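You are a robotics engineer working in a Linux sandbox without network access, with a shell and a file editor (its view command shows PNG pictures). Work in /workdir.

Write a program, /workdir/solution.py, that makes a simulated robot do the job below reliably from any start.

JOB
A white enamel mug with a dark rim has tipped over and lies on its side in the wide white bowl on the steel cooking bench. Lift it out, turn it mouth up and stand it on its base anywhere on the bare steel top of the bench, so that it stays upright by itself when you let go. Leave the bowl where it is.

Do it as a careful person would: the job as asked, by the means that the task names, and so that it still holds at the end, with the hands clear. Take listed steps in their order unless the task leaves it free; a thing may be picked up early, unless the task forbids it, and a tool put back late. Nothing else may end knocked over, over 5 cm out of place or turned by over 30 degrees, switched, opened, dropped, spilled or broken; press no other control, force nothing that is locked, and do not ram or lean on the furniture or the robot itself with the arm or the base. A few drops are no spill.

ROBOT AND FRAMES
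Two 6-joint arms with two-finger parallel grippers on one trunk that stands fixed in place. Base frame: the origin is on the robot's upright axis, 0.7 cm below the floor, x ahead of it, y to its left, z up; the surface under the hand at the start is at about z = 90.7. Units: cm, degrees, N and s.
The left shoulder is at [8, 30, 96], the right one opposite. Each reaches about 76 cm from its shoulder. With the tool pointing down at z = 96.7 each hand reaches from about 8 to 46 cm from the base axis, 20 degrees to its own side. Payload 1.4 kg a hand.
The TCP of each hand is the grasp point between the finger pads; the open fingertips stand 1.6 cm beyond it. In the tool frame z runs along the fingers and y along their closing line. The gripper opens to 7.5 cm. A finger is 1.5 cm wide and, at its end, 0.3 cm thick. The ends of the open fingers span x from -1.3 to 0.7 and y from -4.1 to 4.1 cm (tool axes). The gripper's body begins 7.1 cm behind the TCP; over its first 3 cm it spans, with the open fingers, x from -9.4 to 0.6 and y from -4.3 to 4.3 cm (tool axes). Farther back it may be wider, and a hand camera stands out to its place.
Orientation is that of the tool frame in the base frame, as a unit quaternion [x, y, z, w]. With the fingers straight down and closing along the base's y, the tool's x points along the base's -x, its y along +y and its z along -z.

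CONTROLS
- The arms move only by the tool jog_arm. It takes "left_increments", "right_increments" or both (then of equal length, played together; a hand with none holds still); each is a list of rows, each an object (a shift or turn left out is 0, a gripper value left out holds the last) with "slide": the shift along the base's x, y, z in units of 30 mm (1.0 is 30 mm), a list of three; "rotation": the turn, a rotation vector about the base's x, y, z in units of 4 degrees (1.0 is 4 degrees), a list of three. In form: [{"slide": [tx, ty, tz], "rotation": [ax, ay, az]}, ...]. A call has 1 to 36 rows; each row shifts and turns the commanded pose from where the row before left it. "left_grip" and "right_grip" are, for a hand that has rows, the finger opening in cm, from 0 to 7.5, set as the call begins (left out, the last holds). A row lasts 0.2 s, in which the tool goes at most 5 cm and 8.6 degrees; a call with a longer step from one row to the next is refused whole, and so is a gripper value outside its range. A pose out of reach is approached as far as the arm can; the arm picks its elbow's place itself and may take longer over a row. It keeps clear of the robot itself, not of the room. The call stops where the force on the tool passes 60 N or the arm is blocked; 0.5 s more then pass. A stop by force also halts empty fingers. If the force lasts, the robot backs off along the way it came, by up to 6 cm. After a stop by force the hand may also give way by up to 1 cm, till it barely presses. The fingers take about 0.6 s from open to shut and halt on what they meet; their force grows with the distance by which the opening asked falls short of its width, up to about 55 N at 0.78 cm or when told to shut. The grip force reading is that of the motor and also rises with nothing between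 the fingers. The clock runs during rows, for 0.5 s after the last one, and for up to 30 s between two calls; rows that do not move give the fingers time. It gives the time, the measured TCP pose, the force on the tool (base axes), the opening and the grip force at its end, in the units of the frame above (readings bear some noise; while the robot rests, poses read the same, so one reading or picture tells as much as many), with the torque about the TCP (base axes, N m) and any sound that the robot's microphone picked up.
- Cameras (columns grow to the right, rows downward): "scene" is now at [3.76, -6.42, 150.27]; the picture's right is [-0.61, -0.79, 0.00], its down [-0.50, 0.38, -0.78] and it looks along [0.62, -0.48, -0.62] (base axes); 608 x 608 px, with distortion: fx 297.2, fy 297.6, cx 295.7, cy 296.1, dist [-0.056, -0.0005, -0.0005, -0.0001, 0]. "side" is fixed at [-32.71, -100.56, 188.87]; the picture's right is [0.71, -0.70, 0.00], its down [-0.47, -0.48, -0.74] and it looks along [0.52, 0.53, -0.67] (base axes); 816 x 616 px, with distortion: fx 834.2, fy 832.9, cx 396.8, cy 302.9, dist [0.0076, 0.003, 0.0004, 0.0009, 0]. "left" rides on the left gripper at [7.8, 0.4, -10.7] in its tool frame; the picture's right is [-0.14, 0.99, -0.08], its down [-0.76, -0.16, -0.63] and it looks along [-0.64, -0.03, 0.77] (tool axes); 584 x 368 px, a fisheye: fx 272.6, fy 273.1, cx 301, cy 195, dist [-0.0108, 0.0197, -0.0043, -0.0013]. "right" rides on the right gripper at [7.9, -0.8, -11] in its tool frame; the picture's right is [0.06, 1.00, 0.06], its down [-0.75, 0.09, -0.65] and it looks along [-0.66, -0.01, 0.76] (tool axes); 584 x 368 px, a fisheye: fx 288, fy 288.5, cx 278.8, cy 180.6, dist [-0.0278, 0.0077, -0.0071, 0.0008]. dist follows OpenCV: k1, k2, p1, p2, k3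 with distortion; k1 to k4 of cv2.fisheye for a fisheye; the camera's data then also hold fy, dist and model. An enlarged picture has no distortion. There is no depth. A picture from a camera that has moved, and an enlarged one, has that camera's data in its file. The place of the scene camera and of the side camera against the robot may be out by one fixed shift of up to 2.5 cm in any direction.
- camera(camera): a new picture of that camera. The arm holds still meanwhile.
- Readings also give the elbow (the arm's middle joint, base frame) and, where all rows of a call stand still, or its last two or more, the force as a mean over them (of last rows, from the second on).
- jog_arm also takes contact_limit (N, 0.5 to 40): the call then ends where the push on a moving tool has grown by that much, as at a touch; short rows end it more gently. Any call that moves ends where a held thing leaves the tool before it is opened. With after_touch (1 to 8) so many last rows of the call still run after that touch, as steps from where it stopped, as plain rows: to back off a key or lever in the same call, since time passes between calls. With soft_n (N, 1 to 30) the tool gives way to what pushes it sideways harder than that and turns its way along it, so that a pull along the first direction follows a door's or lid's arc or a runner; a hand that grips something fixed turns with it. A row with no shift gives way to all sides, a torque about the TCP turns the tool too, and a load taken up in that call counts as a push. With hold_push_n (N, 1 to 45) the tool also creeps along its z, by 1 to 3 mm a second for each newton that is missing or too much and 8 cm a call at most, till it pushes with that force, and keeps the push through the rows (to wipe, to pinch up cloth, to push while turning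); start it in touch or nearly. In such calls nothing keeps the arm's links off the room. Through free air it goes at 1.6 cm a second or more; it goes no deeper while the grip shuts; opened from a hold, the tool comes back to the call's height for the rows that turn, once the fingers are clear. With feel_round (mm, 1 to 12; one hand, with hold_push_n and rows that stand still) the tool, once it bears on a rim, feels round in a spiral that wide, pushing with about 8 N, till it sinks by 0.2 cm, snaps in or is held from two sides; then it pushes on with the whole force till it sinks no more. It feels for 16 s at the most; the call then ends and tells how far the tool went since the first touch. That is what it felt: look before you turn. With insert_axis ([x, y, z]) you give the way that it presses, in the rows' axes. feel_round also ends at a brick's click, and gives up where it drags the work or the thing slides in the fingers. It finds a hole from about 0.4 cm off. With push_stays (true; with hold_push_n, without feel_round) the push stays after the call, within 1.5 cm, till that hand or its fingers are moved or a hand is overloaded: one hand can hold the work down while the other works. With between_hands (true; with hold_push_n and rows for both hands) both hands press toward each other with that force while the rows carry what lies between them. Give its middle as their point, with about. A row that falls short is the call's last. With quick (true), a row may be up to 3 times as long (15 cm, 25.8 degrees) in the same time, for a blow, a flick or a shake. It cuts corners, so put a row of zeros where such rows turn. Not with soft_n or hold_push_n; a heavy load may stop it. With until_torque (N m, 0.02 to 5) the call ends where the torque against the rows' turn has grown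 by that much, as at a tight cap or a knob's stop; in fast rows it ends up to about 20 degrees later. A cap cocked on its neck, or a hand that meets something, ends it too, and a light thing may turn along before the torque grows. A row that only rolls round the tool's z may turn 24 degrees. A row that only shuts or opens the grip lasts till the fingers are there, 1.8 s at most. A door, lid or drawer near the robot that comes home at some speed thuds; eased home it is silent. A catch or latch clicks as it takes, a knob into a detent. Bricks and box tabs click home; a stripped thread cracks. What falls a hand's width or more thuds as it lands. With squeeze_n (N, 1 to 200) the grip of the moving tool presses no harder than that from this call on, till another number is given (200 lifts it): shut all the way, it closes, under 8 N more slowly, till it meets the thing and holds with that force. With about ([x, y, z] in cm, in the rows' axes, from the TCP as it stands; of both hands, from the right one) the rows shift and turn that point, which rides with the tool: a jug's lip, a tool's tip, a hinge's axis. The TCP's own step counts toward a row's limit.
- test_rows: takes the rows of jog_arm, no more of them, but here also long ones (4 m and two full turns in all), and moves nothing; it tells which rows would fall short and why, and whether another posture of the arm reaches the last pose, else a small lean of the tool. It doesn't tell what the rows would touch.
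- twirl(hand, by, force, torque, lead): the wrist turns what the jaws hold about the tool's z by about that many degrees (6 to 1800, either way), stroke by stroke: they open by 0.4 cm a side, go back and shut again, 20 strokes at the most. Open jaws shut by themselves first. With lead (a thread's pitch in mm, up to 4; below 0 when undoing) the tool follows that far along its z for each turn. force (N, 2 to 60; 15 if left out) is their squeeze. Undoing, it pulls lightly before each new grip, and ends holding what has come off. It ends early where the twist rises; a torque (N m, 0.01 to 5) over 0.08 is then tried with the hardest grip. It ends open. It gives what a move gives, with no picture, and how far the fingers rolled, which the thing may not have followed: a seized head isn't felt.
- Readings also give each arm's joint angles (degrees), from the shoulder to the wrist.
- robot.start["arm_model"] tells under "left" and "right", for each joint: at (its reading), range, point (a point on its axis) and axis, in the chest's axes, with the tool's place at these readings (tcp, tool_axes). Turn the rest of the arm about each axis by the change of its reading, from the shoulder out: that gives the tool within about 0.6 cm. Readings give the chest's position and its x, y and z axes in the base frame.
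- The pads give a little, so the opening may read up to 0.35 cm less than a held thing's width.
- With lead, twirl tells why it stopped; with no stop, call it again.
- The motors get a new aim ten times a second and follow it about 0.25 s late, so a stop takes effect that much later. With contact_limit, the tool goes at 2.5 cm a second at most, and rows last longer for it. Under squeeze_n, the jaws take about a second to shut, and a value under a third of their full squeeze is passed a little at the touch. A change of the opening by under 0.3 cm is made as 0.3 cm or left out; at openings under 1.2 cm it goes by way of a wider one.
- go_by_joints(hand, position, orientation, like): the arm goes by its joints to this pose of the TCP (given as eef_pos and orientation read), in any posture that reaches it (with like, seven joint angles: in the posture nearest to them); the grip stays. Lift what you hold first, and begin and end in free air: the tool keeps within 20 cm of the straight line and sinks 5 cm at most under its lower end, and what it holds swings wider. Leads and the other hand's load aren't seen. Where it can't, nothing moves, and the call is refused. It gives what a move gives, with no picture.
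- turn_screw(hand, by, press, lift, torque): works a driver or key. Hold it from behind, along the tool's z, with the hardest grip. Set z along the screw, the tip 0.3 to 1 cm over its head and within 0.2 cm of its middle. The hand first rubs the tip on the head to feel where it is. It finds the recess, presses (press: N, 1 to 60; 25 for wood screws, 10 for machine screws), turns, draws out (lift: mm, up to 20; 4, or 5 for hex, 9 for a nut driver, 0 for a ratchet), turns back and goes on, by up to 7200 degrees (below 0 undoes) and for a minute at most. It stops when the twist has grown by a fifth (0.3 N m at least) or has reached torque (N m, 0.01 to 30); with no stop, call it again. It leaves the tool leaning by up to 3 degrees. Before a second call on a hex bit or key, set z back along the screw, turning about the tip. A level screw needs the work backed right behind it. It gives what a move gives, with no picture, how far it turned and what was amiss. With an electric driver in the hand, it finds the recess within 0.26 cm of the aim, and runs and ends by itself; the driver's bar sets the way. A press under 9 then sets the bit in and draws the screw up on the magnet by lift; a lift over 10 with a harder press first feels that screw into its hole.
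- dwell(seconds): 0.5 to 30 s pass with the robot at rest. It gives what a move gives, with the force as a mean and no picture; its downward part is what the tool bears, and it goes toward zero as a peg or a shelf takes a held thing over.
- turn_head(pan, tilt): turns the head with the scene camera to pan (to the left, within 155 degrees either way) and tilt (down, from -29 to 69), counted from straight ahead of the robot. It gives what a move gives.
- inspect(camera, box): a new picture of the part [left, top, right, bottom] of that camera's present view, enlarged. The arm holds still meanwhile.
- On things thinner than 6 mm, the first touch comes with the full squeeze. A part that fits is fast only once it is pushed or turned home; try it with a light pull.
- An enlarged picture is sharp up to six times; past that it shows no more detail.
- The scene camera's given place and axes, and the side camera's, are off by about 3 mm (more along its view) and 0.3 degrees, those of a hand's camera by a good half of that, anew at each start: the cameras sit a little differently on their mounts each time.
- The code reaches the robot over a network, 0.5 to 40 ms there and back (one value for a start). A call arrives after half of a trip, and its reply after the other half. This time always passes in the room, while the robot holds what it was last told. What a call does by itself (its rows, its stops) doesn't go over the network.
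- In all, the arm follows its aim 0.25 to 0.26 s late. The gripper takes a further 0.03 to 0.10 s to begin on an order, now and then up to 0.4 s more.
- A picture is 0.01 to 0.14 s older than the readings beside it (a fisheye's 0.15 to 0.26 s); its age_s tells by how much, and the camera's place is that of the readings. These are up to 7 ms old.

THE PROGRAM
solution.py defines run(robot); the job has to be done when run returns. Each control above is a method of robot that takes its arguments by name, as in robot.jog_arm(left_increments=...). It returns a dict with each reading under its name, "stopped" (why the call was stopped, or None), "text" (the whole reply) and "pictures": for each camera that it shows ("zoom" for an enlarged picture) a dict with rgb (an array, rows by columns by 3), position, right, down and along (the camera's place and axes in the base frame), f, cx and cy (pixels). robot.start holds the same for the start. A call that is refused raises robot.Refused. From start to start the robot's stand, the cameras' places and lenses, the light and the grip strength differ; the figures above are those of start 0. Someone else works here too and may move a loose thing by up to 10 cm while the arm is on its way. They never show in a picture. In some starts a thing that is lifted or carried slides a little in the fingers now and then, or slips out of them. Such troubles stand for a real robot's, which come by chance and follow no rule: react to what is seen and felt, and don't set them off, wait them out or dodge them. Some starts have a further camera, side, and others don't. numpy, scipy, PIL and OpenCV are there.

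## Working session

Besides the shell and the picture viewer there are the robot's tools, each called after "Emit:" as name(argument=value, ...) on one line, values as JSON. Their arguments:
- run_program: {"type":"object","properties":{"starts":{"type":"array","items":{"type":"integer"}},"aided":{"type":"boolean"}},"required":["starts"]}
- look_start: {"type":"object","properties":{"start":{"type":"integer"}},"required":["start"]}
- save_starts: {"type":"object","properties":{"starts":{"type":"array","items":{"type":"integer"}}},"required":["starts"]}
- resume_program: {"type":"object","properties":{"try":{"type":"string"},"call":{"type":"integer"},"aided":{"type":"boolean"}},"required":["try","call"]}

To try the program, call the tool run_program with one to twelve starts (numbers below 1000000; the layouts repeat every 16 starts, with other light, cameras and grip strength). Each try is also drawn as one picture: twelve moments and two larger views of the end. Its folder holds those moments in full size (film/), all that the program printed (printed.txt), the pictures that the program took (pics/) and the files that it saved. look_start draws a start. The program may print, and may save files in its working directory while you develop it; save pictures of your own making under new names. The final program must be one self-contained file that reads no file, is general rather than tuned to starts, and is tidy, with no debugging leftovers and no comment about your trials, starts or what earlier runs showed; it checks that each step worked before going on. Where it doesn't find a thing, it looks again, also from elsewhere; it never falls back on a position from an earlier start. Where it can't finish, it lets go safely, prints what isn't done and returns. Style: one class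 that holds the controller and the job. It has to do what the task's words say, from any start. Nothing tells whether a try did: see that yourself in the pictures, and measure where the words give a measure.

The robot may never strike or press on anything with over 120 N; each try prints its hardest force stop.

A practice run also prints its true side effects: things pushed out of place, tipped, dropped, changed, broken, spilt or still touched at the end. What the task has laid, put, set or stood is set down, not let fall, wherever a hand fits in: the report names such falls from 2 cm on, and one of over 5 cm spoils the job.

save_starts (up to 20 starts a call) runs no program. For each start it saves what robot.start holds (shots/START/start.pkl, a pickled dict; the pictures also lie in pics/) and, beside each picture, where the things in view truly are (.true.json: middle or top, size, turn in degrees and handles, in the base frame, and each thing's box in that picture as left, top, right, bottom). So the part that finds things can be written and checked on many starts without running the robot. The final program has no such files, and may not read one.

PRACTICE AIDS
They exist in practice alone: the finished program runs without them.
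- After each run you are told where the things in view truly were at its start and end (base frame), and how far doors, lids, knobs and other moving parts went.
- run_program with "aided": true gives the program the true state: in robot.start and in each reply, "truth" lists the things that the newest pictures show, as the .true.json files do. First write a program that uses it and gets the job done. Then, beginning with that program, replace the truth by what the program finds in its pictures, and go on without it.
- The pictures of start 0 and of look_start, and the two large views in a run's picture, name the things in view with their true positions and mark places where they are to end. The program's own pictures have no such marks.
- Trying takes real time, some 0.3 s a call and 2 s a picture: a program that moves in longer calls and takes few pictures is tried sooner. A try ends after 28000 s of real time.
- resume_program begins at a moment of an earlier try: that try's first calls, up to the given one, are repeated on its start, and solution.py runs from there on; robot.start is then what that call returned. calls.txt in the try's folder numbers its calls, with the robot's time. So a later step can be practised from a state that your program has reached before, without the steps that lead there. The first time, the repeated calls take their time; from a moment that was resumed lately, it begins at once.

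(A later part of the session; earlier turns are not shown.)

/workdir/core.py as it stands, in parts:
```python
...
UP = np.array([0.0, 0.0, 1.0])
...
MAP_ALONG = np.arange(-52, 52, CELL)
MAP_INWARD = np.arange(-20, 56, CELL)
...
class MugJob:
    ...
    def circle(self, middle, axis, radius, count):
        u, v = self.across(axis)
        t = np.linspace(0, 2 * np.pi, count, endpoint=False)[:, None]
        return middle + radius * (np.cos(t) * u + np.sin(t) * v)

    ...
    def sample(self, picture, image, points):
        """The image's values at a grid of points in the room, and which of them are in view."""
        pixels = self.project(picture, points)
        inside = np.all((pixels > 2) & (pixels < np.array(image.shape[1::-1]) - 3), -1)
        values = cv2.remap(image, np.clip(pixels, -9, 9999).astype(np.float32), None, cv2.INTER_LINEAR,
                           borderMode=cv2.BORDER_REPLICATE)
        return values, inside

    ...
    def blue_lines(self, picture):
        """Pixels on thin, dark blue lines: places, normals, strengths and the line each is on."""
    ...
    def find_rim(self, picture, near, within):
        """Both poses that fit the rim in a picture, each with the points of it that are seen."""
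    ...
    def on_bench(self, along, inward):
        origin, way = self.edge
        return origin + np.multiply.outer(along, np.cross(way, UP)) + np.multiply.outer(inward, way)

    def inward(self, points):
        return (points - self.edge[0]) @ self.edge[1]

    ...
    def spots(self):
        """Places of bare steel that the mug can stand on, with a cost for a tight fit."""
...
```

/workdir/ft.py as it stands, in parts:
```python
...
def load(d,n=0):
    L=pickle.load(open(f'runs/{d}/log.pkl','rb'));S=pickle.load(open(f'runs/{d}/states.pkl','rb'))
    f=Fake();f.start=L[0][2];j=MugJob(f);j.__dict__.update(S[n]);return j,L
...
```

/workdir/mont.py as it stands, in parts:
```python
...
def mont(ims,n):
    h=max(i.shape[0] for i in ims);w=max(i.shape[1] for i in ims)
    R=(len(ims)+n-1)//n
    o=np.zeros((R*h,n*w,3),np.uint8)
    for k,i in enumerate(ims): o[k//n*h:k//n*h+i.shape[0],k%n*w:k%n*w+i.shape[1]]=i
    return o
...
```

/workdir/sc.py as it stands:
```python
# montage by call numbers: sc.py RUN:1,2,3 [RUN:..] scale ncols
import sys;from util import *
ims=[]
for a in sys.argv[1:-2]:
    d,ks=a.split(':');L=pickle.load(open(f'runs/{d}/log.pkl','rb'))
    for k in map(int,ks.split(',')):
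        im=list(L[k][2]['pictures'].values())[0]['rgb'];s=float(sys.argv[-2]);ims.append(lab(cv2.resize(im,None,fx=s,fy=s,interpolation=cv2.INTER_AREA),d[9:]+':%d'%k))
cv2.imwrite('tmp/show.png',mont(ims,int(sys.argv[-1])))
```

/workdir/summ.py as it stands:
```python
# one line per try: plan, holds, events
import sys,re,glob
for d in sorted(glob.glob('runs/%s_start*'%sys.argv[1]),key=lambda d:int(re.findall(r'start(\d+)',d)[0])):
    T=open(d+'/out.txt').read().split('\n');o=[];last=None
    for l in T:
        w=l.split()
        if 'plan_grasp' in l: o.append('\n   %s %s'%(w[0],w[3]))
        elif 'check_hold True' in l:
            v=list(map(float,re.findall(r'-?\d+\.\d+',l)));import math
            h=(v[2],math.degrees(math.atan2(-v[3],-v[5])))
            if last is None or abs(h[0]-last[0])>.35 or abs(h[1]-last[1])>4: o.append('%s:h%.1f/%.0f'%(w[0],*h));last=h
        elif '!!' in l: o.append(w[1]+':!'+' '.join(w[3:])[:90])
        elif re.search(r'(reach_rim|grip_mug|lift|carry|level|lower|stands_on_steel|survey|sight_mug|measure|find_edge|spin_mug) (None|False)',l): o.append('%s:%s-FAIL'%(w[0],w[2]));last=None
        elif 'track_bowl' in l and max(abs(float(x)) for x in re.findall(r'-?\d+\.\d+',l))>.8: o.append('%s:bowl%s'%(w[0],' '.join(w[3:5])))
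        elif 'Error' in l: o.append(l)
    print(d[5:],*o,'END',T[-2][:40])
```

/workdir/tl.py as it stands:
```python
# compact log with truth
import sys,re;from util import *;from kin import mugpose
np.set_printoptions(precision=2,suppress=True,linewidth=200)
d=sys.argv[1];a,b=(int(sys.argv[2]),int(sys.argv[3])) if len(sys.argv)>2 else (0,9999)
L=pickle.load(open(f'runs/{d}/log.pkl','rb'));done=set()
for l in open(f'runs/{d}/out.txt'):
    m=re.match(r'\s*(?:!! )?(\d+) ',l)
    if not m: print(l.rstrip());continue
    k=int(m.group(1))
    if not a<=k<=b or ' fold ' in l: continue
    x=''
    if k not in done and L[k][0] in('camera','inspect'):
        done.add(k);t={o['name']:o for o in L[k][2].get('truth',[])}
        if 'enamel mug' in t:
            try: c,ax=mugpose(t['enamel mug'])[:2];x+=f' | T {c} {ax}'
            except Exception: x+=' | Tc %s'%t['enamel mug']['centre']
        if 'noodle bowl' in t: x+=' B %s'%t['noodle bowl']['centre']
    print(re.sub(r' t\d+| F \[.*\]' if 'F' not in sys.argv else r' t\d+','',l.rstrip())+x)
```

Emit:
run_program(starts=[3,4,6,7,8,9,10,11,12,13], aided=true)

```text
start 3: the program ran to its end; ended at 136 s after 124 calls; force stops 0; side effects: none; picture: runs/008_start3/film.png
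truly, at the start (base frame, cm): enamel mug middle [71.6, 9.1, 96.8], turned 74.0 degrees; cooking bench top top [88.6, -1.7, 90.7], turned -96.0 degrees; noodle bowl middle [70.9, 7.7, 94.9], turned -5.0 degrees; right hot plate heat dial middle [78.7, 25.9, 95.0], turned to 210.0 degrees (shut 210.0, open 0.0)
truly, at the end (base frame, cm): enamel mug middle [66.1, 28.7, 94.7], turned -178.0 degrees; cooking bench top top [88.6, -1.7, 90.7], turned -96.0 degrees; noodle bowl middle [70.1, 8.9, 94.9], turned -8.0 degrees
truly, parts that move: right hot plate heat dial turns from 210 (shut) to 0 (open) degrees: 210 at the start, 210 to 210 on the way, 210 at the end; cooking bench drawer slides from 0 (shut) to 495 (open) mm: 0 at the start, 0 to 0 on the way, 0 at the end; left hot plate heat dial turns from 210 (shut) to 0 (open) degrees: 210 at the start, 210 to 210 on the way, 210 at the end
The mug stands upright on the bare steel.

start 4: the program ran to its end; ended at 91 s after 80 calls; force stops 0; side effects: none; picture: runs/008_start4/film.png
truly, at the start (base frame, cm): enamel mug middle [62.5, 18.0, 95.2], turned 94.0 degrees; cooking bench top top [81.4, 11.9, 89.1], turned -83.0 degrees; noodle bowl middle [62.3, 16.5, 93.4], turned 7.0 degrees; right hot plate heat dial middle [65.8, 36.7, 93.5], turned to 210.0 degrees (shut 210.0, open 0.0); cooking bench drawer middle [65.9, 10.0, 75.2], slid to 0.0 (shut 0.0, open 49.5); left hot plate heat dial middle [63.1, 59.5, 93.5], turned to 210.0 degrees (shut 210.0, open 0.0); hot plate middle [78.5, 49.8, 93.4], turned -83.0 degrees
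truly, at the end (base frame, cm): enamel mug middle [55.9, 37.1, 93.1], turned -161.0 degrees; cooking bench top top [81.4, 11.9, 89.1], turned -83.0 degrees; noodle bowl middle [62.2, 16.4, 93.4], turned 7.0 degrees; right hot plate heat dial middle [65.8, 36.7, 93.5], turned to 210.0 degrees (shut 210.0, open 0.0)
truly, parts that move: right hot plate heat dial turns from 210 (shut) to 0 (open) degrees: 210 at the start, 210 to 210 on the way, 210 at the end; cooking bench drawer slides from 0 (shut) to 495 (open) mm: 0 at the start, 0 to 0 on the way, 0 at the end; left hot plate heat dial turns from 210 (shut) to 0 (open) degrees: 210 at the start, 210 to 210 on the way, 210 at the end
The mug stands upright on the bare steel.

start 6: the program ran to its end; ended at 95 s after 88 calls; force stops 0; side effects: none; picture: runs/008_start6/film.png
truly, at the start (base frame, cm): enamel mug middle [62.2, 10.0, 96.6], turned 102.0 degrees; cooking bench top top [79.8, 0.4, 90.7], turned -96.0 degrees; right hot plate heat dial middle [69.9, 28.0, 95.0], turned to 210.0 degrees (shut 210.0, open 0.0); noodle bowl middle [62.2, 8.5, 94.9], turned 0.0 degrees; left hot plate heat dial middle [72.2, 50.9, 95.0], turned to 210.0 degrees (shut 210.0, open 0.0); cooking bench drawer middle [64.2, 1.9, 76.7], slid to 0.0 (shut 0.0, open 49.5); dish cloth middle [79.0, -19.7, 90.8], its own corners [[65.2, -2.5, 90.8], [61.8, -32.4, 90.9], [92.0, -36.3, 90.8], [95.2, -6.2, 90.8]], 100% lying open; kettle switch middle [78.2, -50.5, 94.5], turned to 0.0 degrees (shut 0.0, open 14.0)
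truly, at the end (base frame, cm): enamel mug middle [60.0, 29.9, 94.7], turned -145.0 degrees; cooking bench top top [79.8, 0.4, 90.7], turned -96.0 degrees; noodle bowl middle [62.3, 8.4, 94.9], turned 0.0 degrees; right hot plate heat dial middle [69.9, 28.0, 95.0], turned to 210.0 degrees (shut 210.0, open 0.0)
truly, parts that move: right hot plate heat dial turns from 210 (shut) to 0 (open) degrees: 210 at the start, 210 to 210 on the way, 210 at the end; left hot plate heat dial turns from 210 (shut) to 0 (open) degrees: 210 at the start, 210 to 210 on the way, 210 at the end; cooking bench drawer slides from 0 (shut) to 495 (open) mm: 0 at the start, 0 to 0 on the way, 0 at the end; kettle switch turns from 0 (shut) to 14 (open) degrees: 0 at the start, 0 to 0 on the way, 0 at the end
The mug stands upright on the bare steel.

start 7: the program ran to its end; ended at 94 s after 82 calls; force stops 0; side effects: none; picture: runs/008_start7/film.png
truly, at the start (base frame, cm): enamel mug middle [71.3, 11.6, 96.3], turned 88.0 degrees; cooking bench top top [89.0, 2.7, 90.8], turned -91.0 degrees; right hot plate heat dial middle [76.7, 29.3, 95.2], turned to 210.0 degrees (shut 210.0, open 0.0); noodle bowl middle [70.9, 10.2, 95.1], turned -5.0 degrees; left hot plate heat dial middle [76.9, 52.3, 95.2], turned to 210.0 degrees (shut 210.0, open 0.0)
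truly, at the end (base frame, cm): enamel mug middle [65.4, 30.9, 94.6], turned -144.0 degrees; cooking bench top top [89.0, 2.7, 90.8], turned -91.0 degrees; noodle bowl middle [71.7, 10.3, 95.1], turned -2.0 degrees
truly, parts that move: right hot plate heat dial turns from 210 (shut) to 0 (open) degrees: 210 at the start, 210 to 210 on the way, 210 at the end; left hot plate heat dial turns from 210 (shut) to 0 (open) degrees: 210 at the start, 210 to 210 on the way, 210 at the end; cooking bench drawer slides from 0 (shut) to 495 (open) mm: 0 at the start, 0 to 0 on the way, 0 at the end
The mug stands upright on the bare steel.

start 8: the program ran to its end; ended at 95 s after 85 calls; force stops 0; side effects: none; picture: runs/008_start8/film.png
truly, at the start (base frame, cm): enamel mug middle [62.5, 14.4, 96.4], turned 61.0 degrees; cooking bench top top [80.4, 6.4, 90.6], turned -87.0 degrees; right hot plate heat dial middle [66.5, 32.2, 94.9], turned to 210.0 degrees (shut 210.0, open 0.0); noodle bowl middle [61.6, 13.3, 94.9], turned -13.0 degrees; left hot plate heat dial middle [65.3, 55.1, 94.9], turned to 210.0 degrees (shut 210.0, open 0.0); cooking bench drawer middle [64.8, 5.5, 76.7], slid to 0.0 (shut 0.0, open 49.5); hot plate middle [80.0, 44.4, 94.9], turned -87.0 degrees
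truly, at the end (base frame, cm): enamel mug middle [57.0, 42.4, 94.4], turned -16.0 degrees; cooking bench top top [80.4, 6.4, 90.6], turned -87.0 degrees; noodle bowl middle [61.2, 13.5, 94.9], turned -13.0 degrees; right hot plate heat dial middle [66.5, 32.2, 94.9], turned to 210.0 degrees (shut 210.0, open 0.0)
truly, parts that move: right hot plate heat dial turns from 210 (shut) to 0 (open) degrees: 210 at the start, 210 to 210 on the way, 210 at the end; left hot plate heat dial turns from 210 (shut) to 0 (open) degrees: 210 at the start, 210 to 210 on the way, 210 at the end; cooking bench drawer slides from 0 (shut) to 495 (open) mm: 0 at the start, 0 to 0 on the way, 0 at the end
The mug stands upright on the bare steel.

start 9: the program ran to its end; ended at 95 s after 86 calls; force stops 0; side effects: none; picture: runs/008_start9/film.png
truly, at the start (base frame, cm): enamel mug middle [50.6, -40.8, 96.9], turned 35.0 degrees; cooking bench top top [56.5, -59.4, 90.4], turned -137.0 degrees; dish cloth middle [42.7, -74.0, 90.5], its own corners [[43.7, -51.9, 90.5], [21.4, -72.3, 90.6], [41.6, -95.1, 90.5], [63.8, -74.6, 90.5]], 100% lying open; noodle bowl middle [49.2, -41.8, 94.6], turned -45.0 degrees; cooking bench drawer middle [45.8, -48.0, 76.4], slid to 0.0 (shut 0.0, open 49.5); moringa sprig middle [44.0, 70.0, 93.7], turned -46.0 degrees; kettle switch middle [21.9, -96.6, 94.2], turned to 0.0 degrees (shut 0.0, open 14.0); moringa sprig middle [42.3, 73.5, 94.1], turned -46.0 degrees; arm of the folding stand middle [32.4, 73.7, 81.9], turned to 100.5 degrees (shut 0.0, open 130.0)
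truly, at the end (base frame, cm): enamel mug middle [64.0, -23.6, 94.6], turned -23.0 degrees; cooking bench top top [56.5, -59.4, 90.4], turned -137.0 degrees; noodle bowl middle [49.9, -41.8, 94.6], turned -46.0 degrees; right hot plate heat dial middle [67.3, -32.2, 94.7], turned to 210.0 degrees (shut 210.0, open 0.0)
truly, parts that move: cooking bench drawer slides from 0 (shut) to 495 (open) mm: 0 at the start, 0 to 0 on the way, 0 at the end; kettle switch turns from 0 (shut) to 14 (open) degrees: 0 at the start, 0 to 0 on the way, 0 at the end; arm of the folding stand turns from 0 (shut) to 130 (open) degrees: 100.5 at the start, 100.5 to 100.5 on the way, 100.5 at the end; right hot plate heat dial turns from 210 (shut) to 0 (open) degrees: 210 at the start, 210 to 210 on the way, 210 at the end; left hot plate heat dial turns from 210 (shut) to 0 (open) degrees: 210 at the start, 210 to 210 on the way, 210 at the end
The mug stands upright on the bare steel.

start 10: the program ran to its end; ended at 96 s after 84 calls; force stops 0; side effects: none; picture: runs/008_start10/film.png
truly, at the start (base frame, cm): enamel mug middle [27.5, 61.0, 94.6], turned 139.0 degrees; cooking bench top top [45.8, 68.5, 89.1], turned -39.0 degrees; right hot plate heat dial middle [17.3, 75.6, 93.4], turned to 210.0 degrees (shut 210.0, open 0.0); noodle bowl middle [28.4, 59.8, 93.3], turned 51.0 degrees; left hot plate heat dial middle [-0.5, 90.1, 93.4], turned to 210.0 degrees (shut 210.0, open 0.0); hot plate middle [17.3, 93.8, 93.3], turned -39.0 degrees; cooking bench drawer middle [35.9, 56.4, 75.1], slid to 0.0 (shut 0.0, open 49.5); saucepan middle [0.6, 102.8, 102.5], turned 171.0 degrees; saucepan lid middle [8.8, 101.5, 109.1], turned 171.0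 degrees
truly, at the end (base frame, cm): enamel mug middle [6.9, 72.8, 92.9], turned 87.0 degrees; cooking bench top top [45.8, 68.5, 89.1], turned -39.0 degrees; noodle bowl middle [28.6, 60.1, 93.3], turned 51.0 degrees
truly, parts that move: right hot plate heat dial turns from 210 (shut) to 0 (open) degrees: 210 at the start, 210 to 210 on the way, 210 at the end; left hot plate heat dial turns from 210 (shut) to 0 (open) degrees: 210 at the start, 210 to 210 on the way, 210 at the end; cooking bench drawer slides from 0 (shut) to 495 (open) mm: 0 at the start, 0 to 0 on the way, 0 at the end
The mug stands upright on the bare steel.

start 11: the program ran to its end; ended at 90 s after 78 calls; force stops 0; side effects: none; picture: runs/008_start11/film.png
truly, at the start (base frame, cm): enamel mug middle [62.4, 18.1, 95.7], turned 83.0 degrees; cooking bench top top [80.6, 8.7, 89.1], turned -90.0 degrees; noodle bowl middle [62.2, 16.6, 93.4], turned 1.0 degrees; right hot plate heat dial middle [68.1, 35.2, 93.4], turned to 210.0 degrees (shut 210.0, open 0.0); cooking bench drawer middle [65.0, 8.7, 75.2], slid to 0.0 (shut 0.0, open 49.5); left hot plate heat dial middle [68.2, 58.2, 93.4], turned to 210.0 degrees (shut 210.0, open 0.0)
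truly, at the end (base frame, cm): enamel mug middle [56.6, 39.7, 93.4], turned -178.0 degrees; cooking bench top top [80.6, 8.7, 89.1], turned -90.0 degrees; noodle bowl middle [62.2, 16.5, 93.4], turned 2.0 degrees; right hot plate heat dial middle [68.1, 35.2, 93.4], turned to 210.0 degrees (shut 210.0, open 0.0)
truly, parts that move: right hot plate heat dial turns from 210 (shut) to 0 (open) degrees: 210 at the start, 210 to 210 on the way, 210 at the end; cooking bench drawer slides from 0 (shut) to 495 (open) mm: 0 at the start, 0 to 0 on the way, 0 at the end; left hot plate heat dial turns from 210 (shut) to 0 (open) degrees: 210 at the start, 210 to 210 on the way, 210 at the end
The mug stands upright on the bare steel.

start 12: the program ran to its end; ended at 94 s after 81 calls; force stops 0; side effects: none; picture: runs/008_start12/film.png
truly, at the start (base frame, cm): enamel mug middle [59.7, 13.2, 97.3], turned 110.0 degrees; cooking bench top top [79.1, 4.5, 91.0], turned -87.0 degrees; right hot plate heat dial middle [65.4, 30.4, 95.3], turned to 210.0 degrees (shut 210.0, open 0.0); noodle bowl middle [60.1, 11.7, 95.2], turned 11.0 degrees; left hot plate heat dial middle [64.3, 53.4, 95.3], turned to 210.0 degrees (shut 210.0, open 0.0); cooking bench drawer middle [63.5, 3.8, 77.0], slid to 0.0 (shut 0.0, open 49.5); hot plate middle [79.0, 42.5, 95.2], turned -87.0 degrees; dish cloth middle [81.2, -15.5, 91.1], its own corners [[65.0, -0.4, 91.1], [66.1, -30.6, 91.2], [96.5, -30.1, 91.1], [95.3, 0.2, 91.1]], 100% lying open
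truly, at the end (base frame, cm): enamel mug middle [53.3, 32.7, 95.2], turned -168.0 degrees; cooking bench top top [79.1, 4.5, 91.0], turned -87.0 degrees; noodle bowl middle [60.1, 11.7, 95.2], turned 11.0 degrees; right hot plate heat dial middle [65.4, 30.4, 95.3], turned to 210.0 degrees (shut 210.0, open 0.0)
truly, parts that move: right hot plate heat dial turns from 210 (shut) to 0 (open) degrees: 210 at the start, 210 to 210 on the way, 210 at the end; left hot plate heat dial turns from 210 (shut) to 0 (open) degrees: 210 at the start, 210 to 210 on the way, 210 at the end; cooking bench drawer slides from 0 (shut) to 495 (open) mm: 0 at the start, 0 to 0 on the way, 0 at the end
The mug stands upright on the bare steel.

start 13: the program ran to its end; ended at 95 s after 86 calls; force stops 0; side effects: none; picture: runs/008_start13/film.png
truly, at the start (base frame, cm): enamel mug middle [51.8, -39.2, 95.5], turned 35.0 degrees; cooking bench top top [57.3, -58.4, 89.3], turned -136.0 degrees; dish cloth middle [43.7, -73.2, 89.4], its own corners [[44.3, -51.1, 89.4], [22.4, -71.8, 89.5], [42.9, -94.3, 89.4], [64.8, -73.4, 89.4]], 100% lying open; noodle bowl middle [50.5, -39.9, 93.5], turned -45.0 degrees; cooking bench drawer middle [46.4, -47.1, 75.3], slid to 0.0 (shut 0.0, open 49.5)
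truly, at the end (base frame, cm): enamel mug middle [64.5, -22.3, 93.4], turned -52.0 degrees; cooking bench top top [57.3, -58.4, 89.3], turned -136.0 degrees; noodle bowl middle [51.2, -39.9, 93.5], turned -48.0 degrees; right hot plate heat dial middle [67.7, -30.9, 93.6], turned to 210.0 degrees (shut 210.0, open 0.0); cooking bench drawer middle [46.4, -47.1, 75.3], slid to 0.0 (shut 0.0, open 49.5)
truly, parts that move: cooking bench drawer slides from 0 (shut) to 495 (open) mm: 0 at the start, 0 to 0 on the way, 0 at the end; right hot plate heat dial turns from 210 (shut) to 0 (open) degrees: 210 at the start, 210 to 210 on the way, 210 at the end; left hot plate heat dial turns from 210 (shut) to 0 (open) degrees: 210 at the start, 210 to 210 on the way, 210 at the end
The mug stands upright on the bare steel.
```

```bash
cd /workdir && python3 summ.py 008
```

```text
008_start3 
   22 (left,(0,1,55,6)) 24:reach_rim-FAIL 
   44 (left,(0,1,55,6)) 64:!None ['left hand out of reach, approached as far as the arm can: row 6 (row 6: the arm is  65:h-1.4/46 81:!None ['left hand out of reach, approached as far as the arm can: row 3 (row 3: the arm is  124:bowl[-0.75 1.25 END 124 t135 stands_on_steel True 
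008_start4 
   22 (left,(-15,1,37,18)) 37:h-0.7/39 END 80 t90 stands_on_steel True 
008_start6 
   22 (left,(-15,1,44,12)) 39:h-0.9/50 END 88 t95 stands_on_steel True 
008_start7 
   22 (left,(-15,1,50,24)) 34:!None ['left hand out of reach, approached as far as the arm can: row 6 (row 6: the arm is  35:h0.1/65 37:h0.6/72 82:bowl[1.00 0.25 END 82 t94 stands_on_steel True 
008_start8 
   22 (left,(15,-1,37,24)) 37:h-1.1/48 41:h-0.3/42 65:h0.6/42 END 85 t94 stands_on_steel True 
008_start9 
   22 (right,(0,-1,44,12)) 37:h-0.8/47 41:h-0.5/52 END 86 t94 stands_on_steel True 
008_start10 
   22 (left,(0,-1,20,30)) 37:h-1.0/23 END 84 t95 stands_on_steel True 
008_start11 
   22 (left,(0,1,37,6)) 35:h-0.8/42 END 78 t90 stands_on_steel True 
008_start12 
   22 (left,(0,1,30,12)) 33:h-0.8/33 END 81 t93 stands_on_steel True 
008_start13 
   22 (right,(15,-1,50,6)) 37:h-0.9/49 END 86 t94 stands_on_steel True 
```

```bash
cd /workdir && python3 tl.py 008_start7 26 50 | cut -c1-175 | grep -v "^.. level\|lift\|grip_mug"; python3 tl.py 008_start3 58 67 | cut -c1-175; python3 sc.py 008_start3:24,46,62 008_start7:32,35,37 0.8 3
```

```text
26 track ([67.25 9.87 96.52],[-0.98 0.04 0.17]) | T [67.54 10.21 96.75] [-0.99  0.03  0.14] B [70.9, 10.2, 95.1]
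27 move True at [64.87 9.04 101.83] err [-0.05 0.15 0.29] q [-14  39  63  28  33  98] gap 3.90 gf 0
28 track ([67.30 9.77 96.74],[-0.99 0.04 0.17]) | T [67.54 10.21 96.75] [-0.99  0.03  0.14] B [70.9, 10.2, 95.1]
29 move True at [66.99 8.28 101.25] err [0.00 0.07 0.57] q [-15  45  55  30  33  98] gap 3.90 gf 0
30 track None | T [67.54 10.21 96.75] [-0.99  0.03  0.14] B [70.9, 10.2, 95.1]
31 move True at [68.39 7.74 100.22] err [-0.06 0.10 0.53] q [-15  52  45  34  34  99] gap 3.90 gf 0
32 track None | T [67.63 10.08 97.04] [-0.98 -0.01  0.21] B [70.9, 10.2, 95.1]
32 reach_rim ([67.16 9.67 96.94],[-0.98 0.02 0.22])
33 move True at [68.49 7.60 100.60] err [0.04 -0.04 0.91] q [-15  52  43  35  34 100] gap 0.70 gf 55
   !! 34 jog_arm None ['left hand out of reach, approached as far as the arm can: row 6 (row 6: the arm is stretched; short by 0.4 cm and 0.0 degrees)']
34 move False at [69.42 7.21 100.95] err [0.00 0.00 0.00] q [-15  63  21  48  34  99] gap 0.67 gf 55
35 track None | T [68.32  8.67 97.1 ] [-0.93 -0.33  0.16] B [71.4, 10.3, 95.1]
35 check_hold True held ([0.80 -3.93 0.07],[-0.86 -0.31 -0.40]) bias [-0.92 -1.60 0.18]
36 move True at [69.63 7.29 108.24] err [0.50 0.41 -2.91] q [-18  48  42  28  19  89] gap 0.67 gf 55
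37 track None | T [ 69.16   8.32 104.17] [-0.84 -0.54  0.  ] B [71.7, 10.3, 95.1]
37 check_hold True held ([0.85 -3.73 0.59],[-0.90 -0.32 -0.29]) bias [-0.92 -1.60 0.18]
39 move True at [65.09 35.55 100.83] err [0.19 0.33 -1.60] q [ 10  28  91  -9  12 -15] gap 0.67 gf 55
40 track None | T [ 65.49  31.83 100.11] [0.08 0.03 1.  ] B [71.7, 10.3, 95.1]
40 check_hold True held ([0.73 -3.98 0.51],[-0.88 -0.33 -0.34]) bias [-0.92 -1.60 0.18]
40 carry [66.30 32.99 90.82]
44 track ([66.17 33.14 99.74],[0.08 -0.00 1.00]) | T [ 65.51  31.7  100.14] [ 0.09 -0.01  1.  ] B [71.7, 10.3, 95.1]
45 move True at [65.37 35.50 100.71] err [0.31 0.43 -1.65] q [ 10  28  95 -17  12 -16] gap 0.67 gf 55
46 track None | T [65.83 31.76 99.92] [0.01 0.01 1.  ] B [71.7, 10.3, 95.1]
46 check_hold True held ([0.65 -3.89 0.58],[-0.88 -0.32 -0.35]) bias [-0.58 -1.63 1.52]
50 track ([66.34 33.08 99.68],[0.00 -0.01 1.00]) | T [65.74 31.78 99.95] [-0.01  0.01  1.  ] B [71.7, 10.3, 95.1]
58 track None | T [67.47  8.53 97.92] [-0.9   0.26  0.34] B [70.9, 7.7, 94.9]
59 move True at [67.81 7.31 101.51] err [-0.71 -0.34 -0.24] q [ -8  68  19  47  67 107] gap 3.51 gf 0
60 track None | T [67.08  8.76 97.92] [-0.91  0.24  0.34] B [70.5, 8.0, 94.9]
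61 move True at [68.26 7.65 101.03] err [-0.52 -0.26 -1.10] q [ -8  66  26  41  67 106] gap 3.51 gf 0
62 track None | T [66.99  8.89 97.87] [-0.91  0.25  0.34] B [70.3, 8.1, 94.9]
62 reach_rim ([66.22 9.36 98.22],[-0.84 0.38 0.39])
63 move True at [68.14 7.66 101.34] err [-0.64 -0.25 -0.79] q [ -8  65  26  41  67 106] gap 0.81 gf 58
   !! 64 jog_arm None ['left hand out of reach, approached as far as the arm can: row 6 (row 6: the arm is stretched; short by 0.4 cm and 0.0 degrees)']
64 move False at [67.73 7.63 102.11] err [0.00 0.00 0.00] q [ -8  69  16  49  66 106] gap 0.81 gf 58
65 track None | T [66.93 10.22 98.67] [-0.84  0.39  0.37] B [70.3, 8.6, 94.9]
65 check_hold True held ([-0.19 -3.99 -1.35],[-0.72 -0.09 -0.69]) bias [-3.47 0.03 0.12]
65 grip_mug True
66 move True at [68.02 7.79 110.74] err [0.63 0.36 -1.76] q [-11  47  43  25  50  87] gap 0.81 gf 58
67 track None | T [ 65.37   8.4  108.52] [-0.94  0.15  0.31] B [70.1, 8.9, 94.9]
67 check_hold True held ([-0.22 -3.86 -1.36],[-0.72 -0.08 -0.68]) bias [-3.47 0.03 0.12]
67 lift True
```

View /workdir/tmp/show.png

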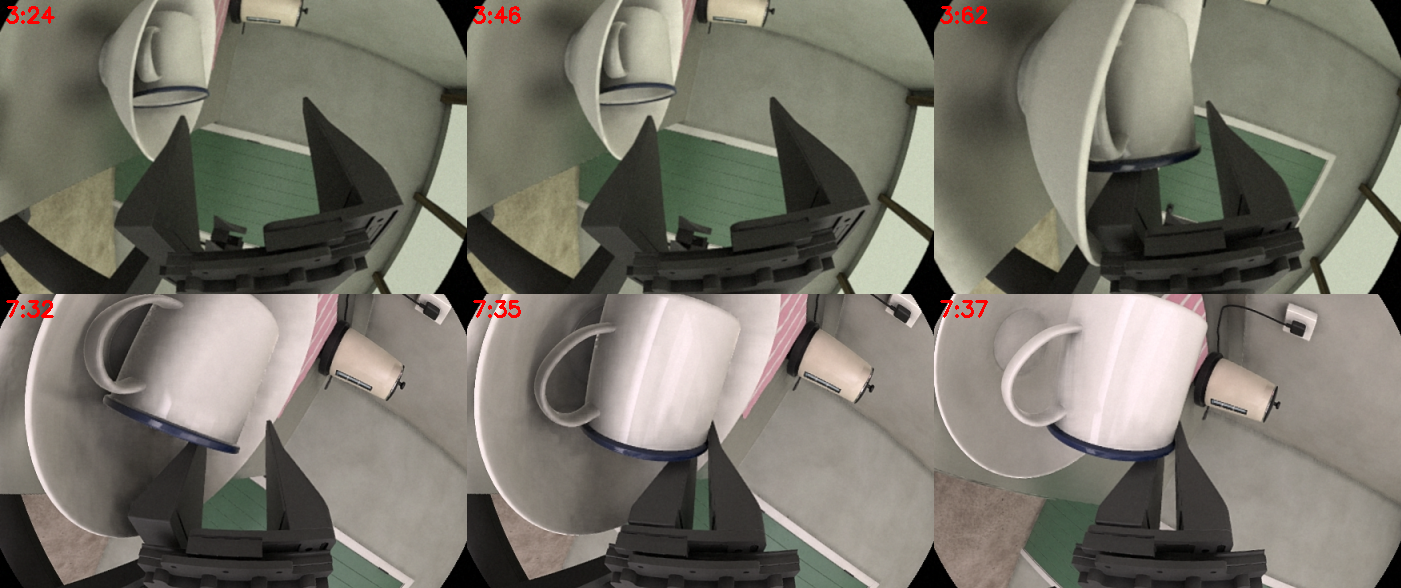

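```bash
cd /workdir && cat > t1.py <<'EOF'
from ft import *
np.set_printoptions(precision=2)
j,L=load('008_start3')
for k in (24,46):
    p=L[k][2]['pictures']['left'];print(j.mug,[(m,len(s)) for m,s in j.find_rim(p,j.mug[0],6)])
p=L[24][2]['pictures']['left'];px=j.blue_lines(p)[0];im=cv2.resize(p['rgb'],None,fx=3,fy=3)
for q in px: cv2.circle(im,tuple(np.rint(q*3+1).astype(int).tolist()),1,(255,0,0),-1)
ims=[lab(im[200:500,400:900],24)]
def mapim(j,p):
    a,i=np.meshgrid(MAP_ALONG,MAP_INWARD);im=j.sample(p,p['rgb'],j.on_bench(a,i))[0].copy()
    im[j.clutter<0,0]=255;im[(j.steel<=0)&(j.clutter>0),2]=255
    for s in j.spots()[0]: cv2.circle(im,(int(((s-j.edge[0])@np.cross(j.edge[1],UP)+52)*4),int((j.inward(s)+20)*4)),1,(0,255,0),-1)
    return im[::-1]
for d in ('008_start9','008_start10','008_start4','008_start7','007_start5'):
    j,L=load(d);ims.append(lab(mapim(j,L[22][2]['pictures']['zoom']),d))
cv2.imwrite('tmp/show.png',mont(ims,3))
EOF
python3 t1.py | sed 's/array//g'
```

```text
(([69.68,  9.33, 98.12]), ([-0.92,  0.2 ,  0.33])) []
(([69.68,  9.33, 98.12]), ([-0.92,  0.2 ,  0.33])) [((([67.52, 10.44, 98.08]), ([ 0.97,  0.07, -0.24])), 19), ((([67.19, 10.48, 98.18]), ([-0.88,  0.27,  0.39])), 18)]
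```

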